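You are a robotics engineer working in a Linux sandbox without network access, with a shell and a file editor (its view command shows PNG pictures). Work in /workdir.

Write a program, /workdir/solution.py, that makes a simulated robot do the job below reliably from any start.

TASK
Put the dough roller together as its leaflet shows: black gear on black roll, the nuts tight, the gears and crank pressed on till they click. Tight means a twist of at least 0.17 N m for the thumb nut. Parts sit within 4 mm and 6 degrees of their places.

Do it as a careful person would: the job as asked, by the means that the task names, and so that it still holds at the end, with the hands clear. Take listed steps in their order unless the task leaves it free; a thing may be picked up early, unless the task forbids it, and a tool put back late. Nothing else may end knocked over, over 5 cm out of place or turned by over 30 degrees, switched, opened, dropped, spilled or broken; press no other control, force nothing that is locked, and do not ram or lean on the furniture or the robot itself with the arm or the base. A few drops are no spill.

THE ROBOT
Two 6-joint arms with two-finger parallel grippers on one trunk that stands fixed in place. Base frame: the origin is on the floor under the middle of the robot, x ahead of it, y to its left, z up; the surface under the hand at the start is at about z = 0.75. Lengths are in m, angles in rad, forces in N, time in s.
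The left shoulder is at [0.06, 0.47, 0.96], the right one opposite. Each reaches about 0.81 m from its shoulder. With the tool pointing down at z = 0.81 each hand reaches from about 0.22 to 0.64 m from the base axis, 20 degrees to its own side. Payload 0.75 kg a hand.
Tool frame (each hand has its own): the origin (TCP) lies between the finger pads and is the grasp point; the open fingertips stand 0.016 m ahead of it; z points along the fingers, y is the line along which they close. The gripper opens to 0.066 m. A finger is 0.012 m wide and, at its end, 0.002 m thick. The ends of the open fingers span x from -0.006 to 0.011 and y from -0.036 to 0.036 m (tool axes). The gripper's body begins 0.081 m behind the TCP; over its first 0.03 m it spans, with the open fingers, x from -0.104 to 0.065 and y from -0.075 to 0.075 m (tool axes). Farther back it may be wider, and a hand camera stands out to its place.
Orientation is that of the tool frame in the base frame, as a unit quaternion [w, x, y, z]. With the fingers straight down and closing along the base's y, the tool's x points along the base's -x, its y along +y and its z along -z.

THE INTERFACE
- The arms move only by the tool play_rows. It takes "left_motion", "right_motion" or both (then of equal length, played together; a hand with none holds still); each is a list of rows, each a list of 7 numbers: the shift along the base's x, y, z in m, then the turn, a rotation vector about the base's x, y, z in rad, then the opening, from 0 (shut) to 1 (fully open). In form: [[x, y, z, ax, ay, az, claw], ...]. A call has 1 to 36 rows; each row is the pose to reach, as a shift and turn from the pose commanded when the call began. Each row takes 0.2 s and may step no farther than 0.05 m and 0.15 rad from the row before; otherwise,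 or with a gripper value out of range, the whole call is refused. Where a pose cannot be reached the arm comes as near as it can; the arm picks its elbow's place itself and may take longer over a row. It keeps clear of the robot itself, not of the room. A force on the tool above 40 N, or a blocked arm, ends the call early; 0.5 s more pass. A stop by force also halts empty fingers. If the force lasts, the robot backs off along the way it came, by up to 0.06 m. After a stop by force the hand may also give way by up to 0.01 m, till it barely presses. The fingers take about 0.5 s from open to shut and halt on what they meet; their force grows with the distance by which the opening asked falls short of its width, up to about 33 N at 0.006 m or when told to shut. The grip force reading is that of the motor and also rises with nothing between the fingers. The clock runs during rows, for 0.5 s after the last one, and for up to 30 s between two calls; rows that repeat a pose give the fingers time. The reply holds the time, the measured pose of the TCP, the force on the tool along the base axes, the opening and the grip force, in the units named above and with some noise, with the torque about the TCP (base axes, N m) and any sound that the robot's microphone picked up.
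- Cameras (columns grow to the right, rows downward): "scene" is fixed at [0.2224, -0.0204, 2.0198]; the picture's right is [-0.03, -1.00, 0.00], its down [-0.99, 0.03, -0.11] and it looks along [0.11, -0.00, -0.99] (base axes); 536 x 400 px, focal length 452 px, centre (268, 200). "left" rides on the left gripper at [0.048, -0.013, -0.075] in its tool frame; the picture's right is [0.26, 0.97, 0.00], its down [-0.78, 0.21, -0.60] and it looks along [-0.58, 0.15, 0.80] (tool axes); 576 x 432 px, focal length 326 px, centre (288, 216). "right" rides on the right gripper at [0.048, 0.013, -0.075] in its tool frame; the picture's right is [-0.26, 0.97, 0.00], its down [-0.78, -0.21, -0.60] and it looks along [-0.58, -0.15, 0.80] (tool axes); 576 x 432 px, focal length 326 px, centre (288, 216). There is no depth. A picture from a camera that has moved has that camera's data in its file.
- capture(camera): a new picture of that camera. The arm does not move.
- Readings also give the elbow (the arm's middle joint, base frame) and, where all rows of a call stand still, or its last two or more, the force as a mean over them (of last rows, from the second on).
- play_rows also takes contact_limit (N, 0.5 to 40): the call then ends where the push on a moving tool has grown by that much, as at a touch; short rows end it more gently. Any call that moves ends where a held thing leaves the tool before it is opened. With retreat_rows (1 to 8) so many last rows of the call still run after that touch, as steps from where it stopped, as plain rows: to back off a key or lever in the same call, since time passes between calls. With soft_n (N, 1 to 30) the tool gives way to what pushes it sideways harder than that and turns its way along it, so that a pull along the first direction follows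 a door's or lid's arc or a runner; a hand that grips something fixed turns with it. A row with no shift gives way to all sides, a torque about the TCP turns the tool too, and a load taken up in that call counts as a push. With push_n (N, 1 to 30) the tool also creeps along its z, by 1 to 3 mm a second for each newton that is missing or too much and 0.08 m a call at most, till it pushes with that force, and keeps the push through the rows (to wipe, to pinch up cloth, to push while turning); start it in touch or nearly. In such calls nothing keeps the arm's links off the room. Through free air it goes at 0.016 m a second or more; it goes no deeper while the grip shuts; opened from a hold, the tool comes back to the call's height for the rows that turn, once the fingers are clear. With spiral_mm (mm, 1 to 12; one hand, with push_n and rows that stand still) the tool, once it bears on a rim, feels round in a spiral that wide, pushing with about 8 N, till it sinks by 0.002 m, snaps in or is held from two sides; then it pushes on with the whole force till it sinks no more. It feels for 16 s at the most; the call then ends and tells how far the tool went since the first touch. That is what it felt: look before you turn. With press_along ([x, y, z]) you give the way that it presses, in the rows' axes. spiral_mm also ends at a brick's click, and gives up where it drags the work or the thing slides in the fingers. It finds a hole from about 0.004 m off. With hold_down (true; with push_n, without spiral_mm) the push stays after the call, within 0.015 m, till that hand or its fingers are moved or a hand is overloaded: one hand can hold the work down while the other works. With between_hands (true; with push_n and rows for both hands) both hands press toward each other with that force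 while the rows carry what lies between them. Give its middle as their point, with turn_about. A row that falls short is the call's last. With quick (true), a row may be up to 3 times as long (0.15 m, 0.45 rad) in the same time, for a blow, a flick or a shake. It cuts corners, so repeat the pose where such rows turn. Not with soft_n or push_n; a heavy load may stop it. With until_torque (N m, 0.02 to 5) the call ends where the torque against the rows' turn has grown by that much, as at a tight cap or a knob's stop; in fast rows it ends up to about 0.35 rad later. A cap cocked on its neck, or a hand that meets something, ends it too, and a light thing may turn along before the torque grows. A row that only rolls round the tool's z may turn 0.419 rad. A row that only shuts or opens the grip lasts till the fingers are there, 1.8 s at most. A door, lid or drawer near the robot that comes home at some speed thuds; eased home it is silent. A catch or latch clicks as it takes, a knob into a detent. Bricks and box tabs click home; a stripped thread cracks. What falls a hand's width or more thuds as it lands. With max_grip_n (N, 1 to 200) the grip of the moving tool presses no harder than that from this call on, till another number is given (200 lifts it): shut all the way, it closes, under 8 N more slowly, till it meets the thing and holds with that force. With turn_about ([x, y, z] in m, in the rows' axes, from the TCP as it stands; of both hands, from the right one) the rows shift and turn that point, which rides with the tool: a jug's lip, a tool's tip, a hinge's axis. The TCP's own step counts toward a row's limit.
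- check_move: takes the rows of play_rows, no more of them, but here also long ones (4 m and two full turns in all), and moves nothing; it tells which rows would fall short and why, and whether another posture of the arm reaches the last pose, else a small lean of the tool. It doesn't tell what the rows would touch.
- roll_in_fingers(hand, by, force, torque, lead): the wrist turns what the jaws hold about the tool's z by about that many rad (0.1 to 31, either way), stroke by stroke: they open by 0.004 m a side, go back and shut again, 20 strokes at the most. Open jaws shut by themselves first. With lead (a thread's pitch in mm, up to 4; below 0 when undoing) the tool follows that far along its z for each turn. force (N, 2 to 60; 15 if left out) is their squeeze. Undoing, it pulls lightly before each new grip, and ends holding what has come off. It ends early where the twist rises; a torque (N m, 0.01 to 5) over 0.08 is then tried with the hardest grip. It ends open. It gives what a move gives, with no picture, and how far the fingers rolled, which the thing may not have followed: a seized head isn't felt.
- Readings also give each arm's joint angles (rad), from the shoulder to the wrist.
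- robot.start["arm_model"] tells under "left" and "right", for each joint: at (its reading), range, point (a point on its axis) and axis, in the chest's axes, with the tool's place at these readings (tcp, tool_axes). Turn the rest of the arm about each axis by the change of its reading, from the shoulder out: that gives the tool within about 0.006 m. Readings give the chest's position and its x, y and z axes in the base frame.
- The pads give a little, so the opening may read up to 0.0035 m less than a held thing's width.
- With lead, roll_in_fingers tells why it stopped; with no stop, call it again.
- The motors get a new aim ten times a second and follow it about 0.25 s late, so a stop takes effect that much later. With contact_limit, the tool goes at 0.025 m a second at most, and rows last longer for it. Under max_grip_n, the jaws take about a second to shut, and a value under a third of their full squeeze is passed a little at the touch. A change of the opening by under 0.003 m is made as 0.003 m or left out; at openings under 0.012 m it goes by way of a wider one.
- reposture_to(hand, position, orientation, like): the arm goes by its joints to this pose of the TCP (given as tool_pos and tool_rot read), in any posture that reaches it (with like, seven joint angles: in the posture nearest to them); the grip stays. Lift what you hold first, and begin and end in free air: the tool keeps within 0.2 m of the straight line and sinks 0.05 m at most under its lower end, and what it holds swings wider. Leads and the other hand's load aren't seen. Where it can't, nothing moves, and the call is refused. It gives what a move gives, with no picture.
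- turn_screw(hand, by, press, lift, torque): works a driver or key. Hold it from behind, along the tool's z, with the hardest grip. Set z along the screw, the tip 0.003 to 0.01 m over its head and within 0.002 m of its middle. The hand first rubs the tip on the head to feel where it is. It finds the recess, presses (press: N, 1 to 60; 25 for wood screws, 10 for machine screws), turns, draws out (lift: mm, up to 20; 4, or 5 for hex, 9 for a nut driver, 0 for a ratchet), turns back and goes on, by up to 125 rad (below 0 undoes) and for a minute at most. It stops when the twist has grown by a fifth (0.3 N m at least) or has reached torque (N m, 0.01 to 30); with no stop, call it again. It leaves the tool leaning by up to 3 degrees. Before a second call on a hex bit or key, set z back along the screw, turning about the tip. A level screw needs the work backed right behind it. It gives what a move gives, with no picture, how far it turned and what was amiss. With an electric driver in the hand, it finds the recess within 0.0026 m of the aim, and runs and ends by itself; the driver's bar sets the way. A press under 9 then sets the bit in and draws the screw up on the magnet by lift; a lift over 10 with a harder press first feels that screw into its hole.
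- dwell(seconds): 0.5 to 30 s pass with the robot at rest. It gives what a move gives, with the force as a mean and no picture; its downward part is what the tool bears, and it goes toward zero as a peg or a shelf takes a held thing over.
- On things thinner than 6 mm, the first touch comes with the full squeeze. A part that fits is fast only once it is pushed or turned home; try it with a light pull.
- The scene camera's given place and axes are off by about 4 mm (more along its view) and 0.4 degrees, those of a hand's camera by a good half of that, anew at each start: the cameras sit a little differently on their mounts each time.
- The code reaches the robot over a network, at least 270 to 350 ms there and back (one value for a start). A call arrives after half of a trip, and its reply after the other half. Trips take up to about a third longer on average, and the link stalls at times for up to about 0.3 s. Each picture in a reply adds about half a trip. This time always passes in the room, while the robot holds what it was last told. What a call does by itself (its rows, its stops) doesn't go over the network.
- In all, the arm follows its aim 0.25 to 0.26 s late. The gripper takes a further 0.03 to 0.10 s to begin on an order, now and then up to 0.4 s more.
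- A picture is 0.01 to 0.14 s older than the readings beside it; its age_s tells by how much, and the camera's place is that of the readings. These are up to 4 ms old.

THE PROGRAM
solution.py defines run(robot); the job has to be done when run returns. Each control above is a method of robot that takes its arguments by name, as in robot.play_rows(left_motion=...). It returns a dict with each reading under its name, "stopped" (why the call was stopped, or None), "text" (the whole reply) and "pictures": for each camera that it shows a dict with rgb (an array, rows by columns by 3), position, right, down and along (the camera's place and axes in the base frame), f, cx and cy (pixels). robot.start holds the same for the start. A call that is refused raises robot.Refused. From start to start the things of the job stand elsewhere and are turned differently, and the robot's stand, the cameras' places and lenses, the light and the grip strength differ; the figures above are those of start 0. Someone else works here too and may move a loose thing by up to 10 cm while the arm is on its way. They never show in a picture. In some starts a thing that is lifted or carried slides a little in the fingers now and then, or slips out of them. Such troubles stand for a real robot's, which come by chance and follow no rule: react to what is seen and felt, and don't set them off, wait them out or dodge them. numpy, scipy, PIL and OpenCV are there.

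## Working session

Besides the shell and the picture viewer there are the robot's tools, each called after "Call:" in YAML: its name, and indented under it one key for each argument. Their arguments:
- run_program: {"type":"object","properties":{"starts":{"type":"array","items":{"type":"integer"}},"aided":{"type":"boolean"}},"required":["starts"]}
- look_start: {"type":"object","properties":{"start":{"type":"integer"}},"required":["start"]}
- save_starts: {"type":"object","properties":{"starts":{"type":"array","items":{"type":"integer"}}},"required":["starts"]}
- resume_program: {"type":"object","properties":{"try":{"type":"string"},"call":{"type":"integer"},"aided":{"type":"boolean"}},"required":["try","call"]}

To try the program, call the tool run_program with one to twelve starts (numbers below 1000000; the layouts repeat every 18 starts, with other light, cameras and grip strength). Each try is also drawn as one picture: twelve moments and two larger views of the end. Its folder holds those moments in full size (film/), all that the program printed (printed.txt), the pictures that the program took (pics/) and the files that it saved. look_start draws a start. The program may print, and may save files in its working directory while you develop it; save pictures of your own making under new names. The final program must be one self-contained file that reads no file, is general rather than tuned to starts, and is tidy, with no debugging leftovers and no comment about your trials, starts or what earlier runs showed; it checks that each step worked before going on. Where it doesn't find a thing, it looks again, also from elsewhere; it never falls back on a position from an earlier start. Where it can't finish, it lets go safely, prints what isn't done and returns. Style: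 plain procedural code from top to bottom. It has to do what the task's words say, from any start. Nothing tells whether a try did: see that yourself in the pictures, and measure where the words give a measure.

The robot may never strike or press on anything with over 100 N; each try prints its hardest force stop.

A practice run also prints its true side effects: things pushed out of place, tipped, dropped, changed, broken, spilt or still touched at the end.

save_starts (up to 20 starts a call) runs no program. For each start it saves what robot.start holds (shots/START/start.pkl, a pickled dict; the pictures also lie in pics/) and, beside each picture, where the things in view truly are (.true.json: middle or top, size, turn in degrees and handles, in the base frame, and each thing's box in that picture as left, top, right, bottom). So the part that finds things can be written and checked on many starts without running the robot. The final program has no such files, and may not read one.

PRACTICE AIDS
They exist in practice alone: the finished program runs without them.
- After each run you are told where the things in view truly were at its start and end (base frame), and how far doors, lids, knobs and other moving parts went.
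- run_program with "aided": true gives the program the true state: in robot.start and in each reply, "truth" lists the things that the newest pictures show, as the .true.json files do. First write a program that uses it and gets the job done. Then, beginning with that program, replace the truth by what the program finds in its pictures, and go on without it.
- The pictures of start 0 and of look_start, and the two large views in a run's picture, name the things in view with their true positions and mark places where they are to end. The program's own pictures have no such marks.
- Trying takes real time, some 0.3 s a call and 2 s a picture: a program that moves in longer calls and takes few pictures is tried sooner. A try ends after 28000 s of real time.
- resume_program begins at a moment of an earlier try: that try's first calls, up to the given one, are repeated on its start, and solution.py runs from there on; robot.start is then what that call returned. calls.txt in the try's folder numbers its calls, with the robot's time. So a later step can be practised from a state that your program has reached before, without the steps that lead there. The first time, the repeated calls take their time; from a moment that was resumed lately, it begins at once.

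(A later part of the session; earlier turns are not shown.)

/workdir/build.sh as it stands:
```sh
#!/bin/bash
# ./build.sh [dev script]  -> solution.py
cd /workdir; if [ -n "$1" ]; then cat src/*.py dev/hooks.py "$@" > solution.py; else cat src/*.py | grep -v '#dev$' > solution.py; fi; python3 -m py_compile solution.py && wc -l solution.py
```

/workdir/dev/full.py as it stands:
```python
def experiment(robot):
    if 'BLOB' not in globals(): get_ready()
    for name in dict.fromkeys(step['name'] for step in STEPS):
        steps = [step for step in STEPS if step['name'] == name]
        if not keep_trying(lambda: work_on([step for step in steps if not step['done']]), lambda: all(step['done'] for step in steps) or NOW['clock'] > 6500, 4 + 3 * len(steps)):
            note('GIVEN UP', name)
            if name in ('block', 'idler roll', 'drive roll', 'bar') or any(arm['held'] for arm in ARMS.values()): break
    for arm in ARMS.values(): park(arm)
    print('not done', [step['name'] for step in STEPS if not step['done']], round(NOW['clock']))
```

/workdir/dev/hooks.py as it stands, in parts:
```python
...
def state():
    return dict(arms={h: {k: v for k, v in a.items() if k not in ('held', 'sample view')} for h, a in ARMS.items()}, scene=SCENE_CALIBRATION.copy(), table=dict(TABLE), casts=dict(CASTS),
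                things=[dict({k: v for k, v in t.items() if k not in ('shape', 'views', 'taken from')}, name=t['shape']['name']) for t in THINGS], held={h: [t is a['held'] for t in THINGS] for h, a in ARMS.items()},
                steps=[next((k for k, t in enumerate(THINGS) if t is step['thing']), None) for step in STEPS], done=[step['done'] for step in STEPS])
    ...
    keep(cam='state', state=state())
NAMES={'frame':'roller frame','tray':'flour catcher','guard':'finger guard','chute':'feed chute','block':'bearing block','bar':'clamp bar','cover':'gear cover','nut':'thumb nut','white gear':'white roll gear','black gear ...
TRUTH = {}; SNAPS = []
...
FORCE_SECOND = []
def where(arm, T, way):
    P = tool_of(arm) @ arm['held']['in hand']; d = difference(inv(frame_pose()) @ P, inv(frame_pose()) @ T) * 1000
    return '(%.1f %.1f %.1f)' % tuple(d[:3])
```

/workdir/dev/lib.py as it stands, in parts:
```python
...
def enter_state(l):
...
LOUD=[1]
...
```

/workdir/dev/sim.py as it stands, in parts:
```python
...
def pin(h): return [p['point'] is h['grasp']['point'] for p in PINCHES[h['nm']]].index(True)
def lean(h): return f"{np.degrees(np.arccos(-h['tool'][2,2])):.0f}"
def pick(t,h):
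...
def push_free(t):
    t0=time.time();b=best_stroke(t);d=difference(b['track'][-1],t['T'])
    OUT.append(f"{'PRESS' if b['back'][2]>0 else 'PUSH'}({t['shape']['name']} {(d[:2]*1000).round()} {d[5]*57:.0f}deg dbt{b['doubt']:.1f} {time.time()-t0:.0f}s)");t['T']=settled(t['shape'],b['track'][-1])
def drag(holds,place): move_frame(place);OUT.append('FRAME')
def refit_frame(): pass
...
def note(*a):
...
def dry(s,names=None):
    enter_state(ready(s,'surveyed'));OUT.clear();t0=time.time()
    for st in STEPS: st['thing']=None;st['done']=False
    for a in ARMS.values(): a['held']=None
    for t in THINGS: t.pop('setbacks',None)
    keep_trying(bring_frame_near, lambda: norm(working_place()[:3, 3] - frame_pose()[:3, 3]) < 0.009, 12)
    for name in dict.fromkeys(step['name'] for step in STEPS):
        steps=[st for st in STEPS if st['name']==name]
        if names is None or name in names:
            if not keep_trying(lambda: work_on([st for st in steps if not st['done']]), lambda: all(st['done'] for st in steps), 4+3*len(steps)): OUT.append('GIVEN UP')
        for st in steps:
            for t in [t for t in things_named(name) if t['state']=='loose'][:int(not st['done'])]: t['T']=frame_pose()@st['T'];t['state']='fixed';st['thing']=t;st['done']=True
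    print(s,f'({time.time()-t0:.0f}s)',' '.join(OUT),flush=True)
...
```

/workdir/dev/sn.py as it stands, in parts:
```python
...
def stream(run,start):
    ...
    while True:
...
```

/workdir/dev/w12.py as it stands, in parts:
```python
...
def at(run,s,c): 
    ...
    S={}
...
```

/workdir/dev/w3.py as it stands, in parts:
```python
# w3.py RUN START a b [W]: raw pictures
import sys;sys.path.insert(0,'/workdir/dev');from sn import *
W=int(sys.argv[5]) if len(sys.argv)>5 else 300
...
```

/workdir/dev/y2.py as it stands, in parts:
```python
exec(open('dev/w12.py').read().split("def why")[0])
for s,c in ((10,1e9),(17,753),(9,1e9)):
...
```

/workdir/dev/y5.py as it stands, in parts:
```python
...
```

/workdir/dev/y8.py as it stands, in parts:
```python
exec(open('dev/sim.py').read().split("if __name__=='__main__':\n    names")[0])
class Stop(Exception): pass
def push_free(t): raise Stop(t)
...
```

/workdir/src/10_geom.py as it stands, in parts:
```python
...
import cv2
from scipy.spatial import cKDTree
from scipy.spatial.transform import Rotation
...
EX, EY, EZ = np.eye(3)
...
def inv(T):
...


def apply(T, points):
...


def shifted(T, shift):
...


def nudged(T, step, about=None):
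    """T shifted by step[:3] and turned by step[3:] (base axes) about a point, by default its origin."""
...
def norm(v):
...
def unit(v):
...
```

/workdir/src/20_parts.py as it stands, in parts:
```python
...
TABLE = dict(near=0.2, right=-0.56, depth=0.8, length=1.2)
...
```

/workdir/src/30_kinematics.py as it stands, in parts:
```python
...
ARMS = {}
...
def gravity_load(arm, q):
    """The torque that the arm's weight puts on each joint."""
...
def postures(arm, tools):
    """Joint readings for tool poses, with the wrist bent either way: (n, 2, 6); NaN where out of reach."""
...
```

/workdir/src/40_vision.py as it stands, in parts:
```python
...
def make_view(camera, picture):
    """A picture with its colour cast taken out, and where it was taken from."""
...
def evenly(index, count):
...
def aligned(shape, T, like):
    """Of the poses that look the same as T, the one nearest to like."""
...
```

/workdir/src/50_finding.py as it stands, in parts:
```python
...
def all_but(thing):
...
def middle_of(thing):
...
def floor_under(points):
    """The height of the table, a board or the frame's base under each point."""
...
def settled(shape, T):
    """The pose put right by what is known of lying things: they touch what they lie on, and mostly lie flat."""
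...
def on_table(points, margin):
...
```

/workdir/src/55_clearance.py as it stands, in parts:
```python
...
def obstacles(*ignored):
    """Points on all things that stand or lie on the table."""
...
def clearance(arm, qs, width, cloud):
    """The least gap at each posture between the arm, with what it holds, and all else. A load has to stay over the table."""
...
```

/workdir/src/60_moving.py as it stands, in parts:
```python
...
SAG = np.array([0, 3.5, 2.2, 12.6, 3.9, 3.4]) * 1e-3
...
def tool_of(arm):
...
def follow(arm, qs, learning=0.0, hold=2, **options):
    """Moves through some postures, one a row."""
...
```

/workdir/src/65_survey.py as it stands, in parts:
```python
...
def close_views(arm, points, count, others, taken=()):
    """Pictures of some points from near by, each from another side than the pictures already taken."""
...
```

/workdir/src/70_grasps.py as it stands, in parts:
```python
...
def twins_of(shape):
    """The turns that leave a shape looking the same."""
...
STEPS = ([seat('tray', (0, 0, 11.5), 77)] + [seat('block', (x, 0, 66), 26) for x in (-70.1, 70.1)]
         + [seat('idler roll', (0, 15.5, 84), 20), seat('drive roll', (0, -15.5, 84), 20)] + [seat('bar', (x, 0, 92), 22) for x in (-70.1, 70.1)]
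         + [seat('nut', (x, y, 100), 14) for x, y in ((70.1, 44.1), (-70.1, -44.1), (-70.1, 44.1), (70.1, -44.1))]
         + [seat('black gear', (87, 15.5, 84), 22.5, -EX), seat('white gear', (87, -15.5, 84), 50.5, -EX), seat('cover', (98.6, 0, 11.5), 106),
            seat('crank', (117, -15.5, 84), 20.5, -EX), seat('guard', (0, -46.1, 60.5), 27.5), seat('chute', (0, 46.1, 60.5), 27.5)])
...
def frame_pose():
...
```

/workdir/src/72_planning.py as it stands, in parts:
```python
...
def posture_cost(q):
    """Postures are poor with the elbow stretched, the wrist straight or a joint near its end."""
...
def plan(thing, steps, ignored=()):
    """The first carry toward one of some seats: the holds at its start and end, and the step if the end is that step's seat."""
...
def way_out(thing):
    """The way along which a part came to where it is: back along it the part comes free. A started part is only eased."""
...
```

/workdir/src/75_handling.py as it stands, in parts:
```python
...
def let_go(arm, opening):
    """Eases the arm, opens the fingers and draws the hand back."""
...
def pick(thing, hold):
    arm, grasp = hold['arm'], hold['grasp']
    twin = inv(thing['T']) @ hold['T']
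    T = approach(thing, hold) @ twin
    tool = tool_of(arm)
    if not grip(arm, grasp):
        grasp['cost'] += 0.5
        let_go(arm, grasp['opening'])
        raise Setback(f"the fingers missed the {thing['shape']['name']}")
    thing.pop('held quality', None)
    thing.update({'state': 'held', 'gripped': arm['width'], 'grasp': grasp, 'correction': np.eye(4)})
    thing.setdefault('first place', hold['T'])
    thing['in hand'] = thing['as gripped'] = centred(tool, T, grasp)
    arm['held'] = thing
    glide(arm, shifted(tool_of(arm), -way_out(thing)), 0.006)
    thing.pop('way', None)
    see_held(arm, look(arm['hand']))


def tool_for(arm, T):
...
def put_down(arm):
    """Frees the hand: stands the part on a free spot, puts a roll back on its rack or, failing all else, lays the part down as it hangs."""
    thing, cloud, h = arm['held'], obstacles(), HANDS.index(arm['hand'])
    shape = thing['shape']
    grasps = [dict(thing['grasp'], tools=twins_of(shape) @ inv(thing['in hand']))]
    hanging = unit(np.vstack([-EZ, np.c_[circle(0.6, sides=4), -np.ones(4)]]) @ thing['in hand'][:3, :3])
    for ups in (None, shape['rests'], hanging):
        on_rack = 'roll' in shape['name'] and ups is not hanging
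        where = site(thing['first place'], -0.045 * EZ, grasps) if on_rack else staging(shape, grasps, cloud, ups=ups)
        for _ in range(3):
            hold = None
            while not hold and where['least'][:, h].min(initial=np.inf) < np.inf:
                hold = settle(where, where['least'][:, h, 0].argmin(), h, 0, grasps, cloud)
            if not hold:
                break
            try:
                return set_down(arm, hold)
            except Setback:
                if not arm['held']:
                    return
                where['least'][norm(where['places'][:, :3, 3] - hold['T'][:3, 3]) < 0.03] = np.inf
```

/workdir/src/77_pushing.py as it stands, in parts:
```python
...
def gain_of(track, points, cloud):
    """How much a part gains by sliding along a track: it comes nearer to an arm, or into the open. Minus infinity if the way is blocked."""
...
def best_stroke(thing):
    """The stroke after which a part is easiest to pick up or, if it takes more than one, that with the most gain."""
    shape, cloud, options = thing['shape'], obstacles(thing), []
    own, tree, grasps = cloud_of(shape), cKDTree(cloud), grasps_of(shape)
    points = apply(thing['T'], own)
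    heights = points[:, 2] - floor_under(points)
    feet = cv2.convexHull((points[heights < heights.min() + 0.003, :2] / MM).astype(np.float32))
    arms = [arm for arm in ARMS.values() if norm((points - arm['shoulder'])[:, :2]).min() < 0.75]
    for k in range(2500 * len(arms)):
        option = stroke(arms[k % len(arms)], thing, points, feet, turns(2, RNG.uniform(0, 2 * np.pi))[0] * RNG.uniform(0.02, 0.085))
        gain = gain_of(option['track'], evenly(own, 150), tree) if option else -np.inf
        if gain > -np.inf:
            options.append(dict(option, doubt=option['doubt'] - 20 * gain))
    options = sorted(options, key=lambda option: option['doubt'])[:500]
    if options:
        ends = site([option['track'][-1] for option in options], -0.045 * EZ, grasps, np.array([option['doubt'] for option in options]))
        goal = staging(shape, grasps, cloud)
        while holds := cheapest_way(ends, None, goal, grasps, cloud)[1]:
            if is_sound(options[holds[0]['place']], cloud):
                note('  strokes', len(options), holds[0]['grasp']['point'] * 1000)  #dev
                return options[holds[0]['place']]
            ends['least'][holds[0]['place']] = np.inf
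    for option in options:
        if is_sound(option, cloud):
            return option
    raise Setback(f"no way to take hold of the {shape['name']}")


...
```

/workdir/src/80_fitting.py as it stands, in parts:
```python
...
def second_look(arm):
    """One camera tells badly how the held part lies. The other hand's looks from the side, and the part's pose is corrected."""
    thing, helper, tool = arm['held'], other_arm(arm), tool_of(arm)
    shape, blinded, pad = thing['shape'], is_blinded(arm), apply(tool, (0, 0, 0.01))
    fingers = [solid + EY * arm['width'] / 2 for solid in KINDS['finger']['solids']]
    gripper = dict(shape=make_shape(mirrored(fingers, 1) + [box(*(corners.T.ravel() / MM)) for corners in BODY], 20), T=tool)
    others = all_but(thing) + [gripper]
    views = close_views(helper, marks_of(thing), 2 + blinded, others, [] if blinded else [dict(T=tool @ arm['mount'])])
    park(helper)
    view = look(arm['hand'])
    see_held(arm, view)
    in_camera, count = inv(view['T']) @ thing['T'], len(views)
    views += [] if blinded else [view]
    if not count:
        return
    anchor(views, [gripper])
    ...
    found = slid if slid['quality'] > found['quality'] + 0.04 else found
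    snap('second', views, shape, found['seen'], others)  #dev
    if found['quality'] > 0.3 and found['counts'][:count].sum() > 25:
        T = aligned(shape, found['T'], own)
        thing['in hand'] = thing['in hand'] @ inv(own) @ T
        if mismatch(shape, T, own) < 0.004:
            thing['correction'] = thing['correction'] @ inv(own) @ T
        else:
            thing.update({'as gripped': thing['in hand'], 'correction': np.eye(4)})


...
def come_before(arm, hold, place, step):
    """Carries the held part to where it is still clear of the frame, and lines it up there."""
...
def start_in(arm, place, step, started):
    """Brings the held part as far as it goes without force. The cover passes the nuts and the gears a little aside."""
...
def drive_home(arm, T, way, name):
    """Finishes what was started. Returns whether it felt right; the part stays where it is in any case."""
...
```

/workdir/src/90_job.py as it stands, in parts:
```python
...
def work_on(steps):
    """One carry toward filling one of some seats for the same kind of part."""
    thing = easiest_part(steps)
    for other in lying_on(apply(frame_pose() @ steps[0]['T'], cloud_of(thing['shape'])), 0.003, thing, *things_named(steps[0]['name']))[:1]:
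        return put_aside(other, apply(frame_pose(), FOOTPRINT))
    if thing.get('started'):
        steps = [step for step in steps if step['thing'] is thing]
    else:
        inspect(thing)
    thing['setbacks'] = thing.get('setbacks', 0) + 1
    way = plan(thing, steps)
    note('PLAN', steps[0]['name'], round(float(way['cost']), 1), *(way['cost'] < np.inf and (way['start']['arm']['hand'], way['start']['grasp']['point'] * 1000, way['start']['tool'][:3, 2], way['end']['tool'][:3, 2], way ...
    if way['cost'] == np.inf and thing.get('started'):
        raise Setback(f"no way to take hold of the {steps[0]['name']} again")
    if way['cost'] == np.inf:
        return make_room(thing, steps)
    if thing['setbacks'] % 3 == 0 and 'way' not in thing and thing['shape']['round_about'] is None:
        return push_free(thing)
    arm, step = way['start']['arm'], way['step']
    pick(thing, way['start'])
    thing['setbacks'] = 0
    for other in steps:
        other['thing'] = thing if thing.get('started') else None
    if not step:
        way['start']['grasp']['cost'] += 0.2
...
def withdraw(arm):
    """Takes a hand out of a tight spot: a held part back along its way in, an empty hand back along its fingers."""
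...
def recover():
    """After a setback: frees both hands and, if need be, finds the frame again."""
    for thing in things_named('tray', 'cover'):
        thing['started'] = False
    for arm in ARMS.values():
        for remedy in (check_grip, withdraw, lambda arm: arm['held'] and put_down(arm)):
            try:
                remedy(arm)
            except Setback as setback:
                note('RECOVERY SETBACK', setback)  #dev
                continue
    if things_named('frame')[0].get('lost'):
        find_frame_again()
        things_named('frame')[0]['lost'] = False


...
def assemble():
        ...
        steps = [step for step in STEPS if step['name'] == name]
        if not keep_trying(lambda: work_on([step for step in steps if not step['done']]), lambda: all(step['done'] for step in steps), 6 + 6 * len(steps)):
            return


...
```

```bash
cd /workdir && head -12 src/10_geom.py && python3 - <<'EOF'
import sys;sys.path.insert(0,'/workdir/dev');from ed import *
fn('77','gain_of','''
def hindrance(placed, start, tree):
    """For sets of a part's points, the gap to other things and whether the part would have had to climb a step or leave the table."""
    gaps = np.minimum(tree.query(placed, distance_upper_bound=0.05)[0], placed[..., 1] - TABLE['right']).min(-1)
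    climbing = floor_under(placed + 0.002 * unit(placed - start + 1e-9)) > np.maximum(start[:, 2] - 0.001, floor_under(start) + 0.001)
    return gaps, (climbing | ~on_table(placed, 0.01)).any(-1)


def reach_to(placed):
    return np.min([norm((placed.mean(-2) - arm['shoulder'])[..., :2]) for arm in ARMS.values()], 0)


def is_open(track, points, tree):
    placed = np.array([apply(T, points) for T in track])
    gaps, stuck = hindrance(placed[1:], placed[0], tree)
    return gaps.min() > min(tree.query(placed[0])[0].min() - 0.0005, 0.006) and not stuck.any() and reach_to(placed[-1]) < max(reach_to(placed[0]), 0.715)


def way_left(points, tree):
    """For a part shifted by whole centimetres, how far it still has to slide, round what is in its way, to lie well within reach and in the open."""
    placed = points + np.dstack([*np.mgrid[-30:31, -30:31], np.zeros((61, 61))])[:, :, None] * 0.01
    gaps, stuck = hindrance(placed, points, tree)
    tolls = 0.06 * (stuck | (gaps < 0.004)) + 0.02 * (reach_to(placed) > 0.71)
    left = np.where((reach_to(placed) < 0.54) & (gaps > 0.025) & ~stuck, 0, 9.0)
    for _ in range(70):
        left = np.minimum(left, ndimage.grey_erosion(left, structure=-0.01 * np.hypot(*np.mgrid[-1:2, -1:2])) + tolls)
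    return left
''')
sub('77','''        gain = gain_of(option['track'], evenly(own, 150), tree) if option else -np.inf
        if gain > -np.inf:
            options.append(dict(option, doubt=option['doubt'] - 20 * gain))
''','''        if option and is_open(option['track'], evenly(own, 150), tree):
            shift = apply(option['track'][-1], shape['middle']) - middle_of(thing)
            gain = left[30, 30] - ndimage.map_coordinates(left, 30 + 100 * shift[:2, None], order=1)[0]
            options.append(dict(option, doubt=option['doubt'] - 25 * np.clip(gain, -0.04, norm(shift))))
''')
sub('77',"""    arms = [arm for arm""","""    left = way_left(evenly(points, 100), tree)
    arms = [arm for arm""")
sub('90',"6 + 6 * len(steps)","10 + 6 * len(steps)")
sub('dev/full.py',"4 + 3 * len(steps)","7 + 3 * len(steps)")
sub('dev/sim.py',"4+3*len(steps)","7+3*len(steps)")
sub('dev/sim.py',"np.arccos(-h['tool'][2,2])","np.arccos(min(1,-h['tool'][2,2]))")
sub('dev/sim.py',"t['T']=settled(t['shape'],b['track'][-1])","t['T']=flatten(t['shape'],b['track'][-1])")
sub('dev/sim.py',"def drag(","""def flatten(sh,T):
    c=apply(T,sh['corners'])
    if np.ptp(floor_under(c))==0:
        r=sh['rests'][np.argmax(sh['rests']@T[2,:3])];T=nudged(T,np.r_[0,0,0,np.cross(T[:3,:3]@r,EZ)],apply(T,sh['middle']));c=apply(T,sh['corners']);T=shifted(T,-EZ*(c[:,2]-floor_under(c)).min())
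    return settled(sh,T)
def drag(""")
EOF
grep -q ndimage src/10_geom.py || sed -i 's/^from scipy.spatial import/from scipy import ndimage\nfrom scipy.spatial import/' src/10_geom.py; grep -n import src/10_geom.py
(export OMP_NUM_THREADS=1 OPENBLAS_NUM_THREADS=1; timeout 560 python3 dev/sim.py 12 9 14 15 0 guard chute > /tmp/a.txt 2>&1 & timeout 560 python3 dev/sim.py 13 17 1 7 block guard chute > /tmp/b.txt 2>&1; wait; cat /tmp/a.txt /tmp/b.txt)
```

```text
import numpy as np
import cv2
from scipy.spatial import cKDTree
from scipy.spatial.transform import Rotation

MM = 0.001
EX, EY, EZ = np.eye(3)


# ---------------------------------------------------------------- poses (4 x 4 matrices)

def turn(vector):
1:import numpy as np
2:import cv2
3:from scipy import ndimage
4:from scipy.spatial import cKDTree
5:from scipy.spatial.transform import Rotation
12 (51s) block.l0:15>15v FRAME $inf PRESS(guard [17. 48.] 0deg dbt-0.3 12s) $inf PRESS(guard [19. 69.] 0deg dbt-0.6 10s) $inf PRESS(guard [-42.  64.] 0deg dbt-1.0 9s) $inf PUSH(guard [-49. -11.] -46deg dbt1.1 12s) guard.l11:16>71 chute.l1:32>30
9 (75s) block.r0:0>0v FRAME $inf PRESS(guard [-43. -15.] 0deg dbt-0.5 8s) $inf PUSH(guard [-12. -21.] 1deg dbt0.2 16s) $inf PUSH(guard [-22.   7.] -2deg dbt0.2 20s) $inf PUSH(guard [ 23. -64.] 17deg dbt0.8 19s) $8.6 guard.r15:44>44v guard.r9:5>70 $8.5 chute.l4:31>37v chute.l3:8>60
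14 (10s) block.r0:15>15v FRAME $inf chute.l1:5>8v $18.5 guard.l13:15>16v $9.0 guard.l8:13>13v guard.l9:16>71 chute.l1:8>60
15 (2s) FRAME guard.l0:30>30 chute.l1:14>60
0 (24s) block.l0:0>0v nut.r0:0>0v tray.r0:5>5v FRAME $inf PRESS(guard [-19.  80.] 0deg dbt-0.8 17s) $9.8 guard.l14:44>44v guard.l9:16>71 chute.l4:28>45
13 (49s) block.r0:0>0v tray.r0:4>5v FRAME block.r0:0>0 $inf PRESS(block [ 23. -17.] 0deg dbt-0.2 14s) $inf PUSH(block [  1. -18.] 23deg dbt0.0 10s) !!no way to take hold of the block block.r0:45>45 guard.l0:48>30 chute.l0:31>37v chute.l1:8>60
17 (4s) guard.l13:16>16v block.r0:0>0v FRAME block.r0:0>0 block.r0:15>15 guard.l9:16>71 chute.r1:29>30
1 (41s) nut.r0:0>0v FRAME block.r0:0>0 $inf PRESS(block [  7. -49.] 0deg dbt-0.5 11s) $inf PUSH(block [-11.  -9.] 26deg dbt0.4 9s) PRESS(block [ -1. -69.] 0deg dbt-0.9 11s) block.r0:45>45 guard.l9:3>70 chute.l1:22>30
7 (35s) FRAME block.r0:1>0 $inf PUSH(block [-20. -15.] -48deg dbt0.2 15s) block.r0:45>45 $inf PUSH(guard [-51.  28.] 1deg dbt0.5 14s) guard.l9:5>70 chute.l4:23>45
```

```bash
cd /workdir && python3 - <<'EOF'
import sys;sys.path.insert(0,'/workdir/dev');from ed import *
sub('90',"""    thing['setbacks'] = thing.get('setbacks', 0) + 1
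    way = plan""","""    way = plan""")
sub('90',"""    if thing['setbacks'] % 3 == 0""","""    thing['setbacks'] = thing.get('setbacks', 0) + 1
    if thing['setbacks'] % 3 == 0""")
EOF
cat > dev/smoke.py <<'EOF'
# offline smoke test: perfect arm, stale pictures
exec(open('dev/w12.py').read().split("def why")[0]);LOUD[0]=1
h=open('dev/hooks.py').read()
exec(h[h.index('def where('):]);NOW=dict(calls=0)
def felt(a): return ''
def in_frame(a): return ''
def keep(**k): pass
def state(): return None
def truth_seat(s): return ''
def play(aims,**o):
    for hd,a in aims.items():
        arm=ARMS[hd];arm['aim']=np.array(a[-1]);arm['q']=arm['aim']+SAG*gravity_load(arm,arm['aim'])-arm['trim'].mean(0)
    return dict(stopped=None,text='')
def reposture(arm,aim): play({arm['hand']:[aim]});return True
L=stream(21,16);P=[l for l in L if 'pic' in l and l['cam']!='scene']
def load(tag,nm):
    l=[l for l in L if l.get('tag')==tag and any(t['name']==nm and t['state']=='held' for t in l['state']['things'])][0]
    at(21,16,l['call']);enter_state(l)
    for hd in ARMS: ARMS[hd]['sample view']=SV[hd]
    return [a for a in ARMS.values() if a['held']][0]
at(21,16,300);SV={hd:ARMS[hd]['sample view'] for hd in ARMS};pic0=P[30]
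def look(c):
    arm=ARMS[c];v=make_view(c,dict(pic0['pic'],rgb=cv2.imdecode(pic0['pic']['rgb'],1)));v['T']=tool_of(arm)@arm['mount'];return v
def anchor(*a): pass
def frame_seen(v): return frame_pose()
for nm,k in (('tray',0),('cover',13)):
    arm=load('picked',nm);st=STEPS[k];t=arm['held'];t['grasp']=t.get('grasp');t.setdefault('first place',t['T'])
    q=plan(dict(t,state='loose'),[st]);place=aligned(t['shape'],st['T'],inv(frame_pose())@t['T'])
    for tw in twins_of(t['shape']):
        qs=postures(arm,tool_for(arm,frame_pose()@st['T']@tw))[0]
        if np.isfinite(posture_cost(qs)).any(): place=st['T']@tw;q=qs[posture_cost(qs).argmin()]
    come_before(arm,dict(q=q),place,st);t0=time.time();second_look(arm);print('second',time.time()-t0)
    print(drive_home(arm,*start_in(arm,place,st,False),nm));withdraw(arm);put_down(arm);print('down',t['T'][:3,3])
    push_free(t)
arm=load('picked','idler roll');t=arm['held'];t['first place']=[x for x in L if x.get('tag')=='ready'][0]['state']['things'][[x['name'] for x in [x for x in L if x.get('tag')=='ready'][0]['state']['things']].index('idler roll')]['T'];put_down(arm);print(t['T'][:3,3])
arm=load('picked','guard');t=arm['held'];t['in hand']=t['as gripped']=nudged(t['in hand'],np.r_[0,0,0,0,0.7,0],np.zeros(3));put_down(arm);print(t['T'])
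EOF
timeout 500 python3 dev/smoke.py 2>&1 | cut -c1-220 | grep -v line_up | tail -50
```

```text
second 0.08290863037109375
  second look 0.13 0.14 [428 462 282] [0.19 0.14 0.11] [ 13.4    3.12 -13.23  -0.33  -1.48   0.83] [ 21.52   2.07 -14.56  -0.74  -0.34  -5.07] 
  feel (0.0 -0.0 76.6) (0.0 -0.0 73.2) (0.0 -0.0 69.7) (0.0 -0.0 66.2) (0.0 -0.0 62.7) (0.0 -0.0 59.2) (0.0 -0.0 55.7) (0.0 -0.0 52.2) (0.0 -0.0 48.7) (0.0 -0.0 45.2) (0.0 -0.0 41.6) (0.0 -0.0 38.1) (0.0 -0.0 34.6) (0.0 
  entry tray 0 -6.5 seen (0.0 -0.0 -6.5) of 3.0
  bedded (3.5 -0.1 -12.3)
True
down [0.4  0.   0.76]
Traceback (most recent call last):
  File "/workdir/dev/smoke.py", line 34, in <module>
    push_free(t)
    ~~~~~~~~~^^^
  File "/workdir/src/77_pushing.py", line 123, in push_free
    best = best_stroke(thing)
  File "/workdir/src/77_pushing.py", line 118, in best_stroke
    raise Setback(f"no way to take hold of the {shape['name']}")
Setback: no way to take hold of the tray
```

```bash
cd /workdir && python3 - <<'EOF'
import sys;sys.path.insert(0,'/workdir/dev');from ed import *
sub('80',"""    others = all_but(thing) + [gripper]
    views = close_views(helper""","""    others, thing['T'] = all_but(thing) + [gripper], tool @ thing['in hand']
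    views = close_views(helper""")
sub('dev/smoke.py',"    come_before(arm,","    t['way']=-EZ*(st['entry']+0.015)\n    come_before(arm,")
EOF
timeout 500 python3 dev/smoke.py 2>&1 | cut -c1-180 | grep -v -E "line_up|feel" | tail -50
```

```text
  second look 0.1 0.11 [462 243 447] [0.11 0.09 0.12] [0.9  2.99 3.28 0.78 0.67 0.6 ] [  7.1    1.12  -0.72   2.67 -10.49  -1.74] 
second 2.2125792503356934
  second look 0.17 0.18 [405 422 499] [0.31 0.21 0.13] [ 16.02 -10.46 -12.29   4.85   4.28  -0.4 ] [ 21.03 -10.59 -13.4    6.93   0.38  -0.67] 
  entry tray 0 -6.5 seen (0.0 -0.0 -6.5) of 3.0
  bedded (3.5 -0.1 -12.3)
True
down [0.4  0.   0.76]
Traceback (most recent call last):
  File "/workdir/dev/smoke.py", line 35, in <module>
    push_free(t)
    ~~~~~~~~~^^^
  File "/workdir/src/77_pushing.py", line 123, in push_free
    best = best_stroke(thing)
  File "/workdir/src/77_pushing.py", line 118, in best_stroke
    raise Setback(f"no way to take hold of the {shape['name']}")
Setback: no way to take hold of the tray
```

```bash
cd /workdir && sed -i "s/withdraw(arm);put_down(arm);print('down'/withdraw(arm);print('withdrawn',tool_of(arm)[:3,3],clearance(arm,arm['q'],arm['width'],obstacles()));put_down(arm);print('down'/" dev/smoke.py && python3 - <<'EOF'
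import sys;sys.path.insert(0,'/workdir/dev');from ed import *
sub('75',"""            except Setback:
                if not arm['held']:""","""            except Setback as setback:
                note('  not put down', setback)  #dev
                if not arm['held']:""")
EOF
timeout 500 python3 dev/smoke.py 2>&1 | cut -c1-180 | grep -v -E "line_up|feel|second" | head -20
```

```text
  entry tray 0 -6.5 seen (0.0 -0.0 -6.5) of 3.0
  bedded (3.5 -0.1 -12.3)
True
withdrawn [0.34 0.02 0.8 ] [0.01]
  not put down no free way
  not put down no free way
  not put down no free way
  not put down no free way
  not put down no free way
  not put down no free way
  not put down no free way
  not put down no free way
  not put down no free way
down [0.4  0.   0.76]
Traceback (most recent call last):
  File "/workdir/dev/smoke.py", line 35, in <module>
    push_free(t)
    ~~~~~~~~~^^^
  File "/workdir/src/77_pushing.py", line 123, in push_free
    best = best_stroke(thing)
```

```bash
cd /workdir && python3 - <<'EOF'
import sys;sys.path.insert(0,'/workdir/dev');from ed import *
fn('90','withdraw','''
def withdraw(arm):
    """Takes a hand out of a tight spot: a held part back along its way in, an empty hand back along its fingers."""
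    thing = arm['held']
    if thing and not thing.get('started'):
        way, qs = way_out(thing), [arm['q']]
        for distance in np.arange(0.005, norm(way) + 0.04, 0.005):
            options = postures(arm, shifted(tool_of(arm), -unit(way) * distance))[0]
            qs += [q for q in options if np.abs(q - qs[-1]).max() < 0.3][:1]
        tight = np.flatnonzero(clearance(arm, qs, arm['width'], obstacles()) < 0.008)
        if len(tight) and len(qs) > 1:
            follow(arm, qs[1:tight[-1] + 3])
    elif thing or arm['claw'] == 0 or clearance(arm, arm['q'], arm['width'], obstacles())[0] < 0.004:
        let_go(arm, max(arm['width'] + 0.008, 0.02))
''')
EOF
timeout 500 python3 dev/smoke.py 2>&1 | cut -c1-180 | grep -v -E "line_up|feel|second|held" | head -40
```

```text
  entry tray 0 -6.5 seen (0.0 -0.0 -6.5) of 3.0
  bedded (3.5 -0.1 -12.3)
True
withdrawn [0.34 0.02 0.88] [0.01]
  down 0.003 [-0.05  0.   -0.03]
  down 0.006 [-0.06  0.   -0.03]
down [ 0.65 -0.54  0.74]
  strokes 54 [45.5  0.  12. ]
PUSH tray right  [ 25.73 -15.37   0.     0.    -0.   -17.2 ] [ 0.37  0.09 -0.93] [-54.99  65.07  15.4 ]
  pushing [-0.07  0.01 -0.03] 
  pushing [-0.07  0.01 -0.04] 
  pushing [-0.07  0.01 -0.04] 
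  pushing [-0.06  0.01 -0.01] 
  entry cover 0 8.8 seen (0.0 -0.0 8.8) of 12.5
True
withdrawn [ 0.4  -0.09  0.99] [0.01]
  down 0.003 [-0.04 -0.02  0.03]
  down 0.006 [-0.04 -0.02  0.03]
down [ 0.44 -0.23  0.75]
  strokes 500 [  1.   0. 106.]
PUSH cover right  [ 7.56 18.87  0.   -0.    0.   -0.13] [ 0.64  0.03 -0.77] [  1.07 -67.19  28.45]
  pushing [-0.06 -0.04 -0.03] 
  pushing [-0.06 -0.04 -0.03] 
  pushing [-0.06 -0.04 -0.03] 
  pushing [-0.05 -0.04 -0.02] 
  down 0.003 [-0.07  0.03 -0.01]
  down 0.006 [-0.07  0.03 -0.01]
[0.37 0.34 0.77]
  down 0.003 [-0.06  0.02 -0.08]
  down 0.006 [-0.06  0.02 -0.08]
[[-0.5  -0.36 -0.79  0.65]
 [ 0.87 -0.21 -0.45  0.18]
 [ 0.   -0.91  0.42  0.75]
 [ 0.    0.    0.    1.  ]]
```

```bash
cd /workdir && cp -r src bak/src_c12b && ./build.sh dev/full.py
```

```text
2898 solution.py
```

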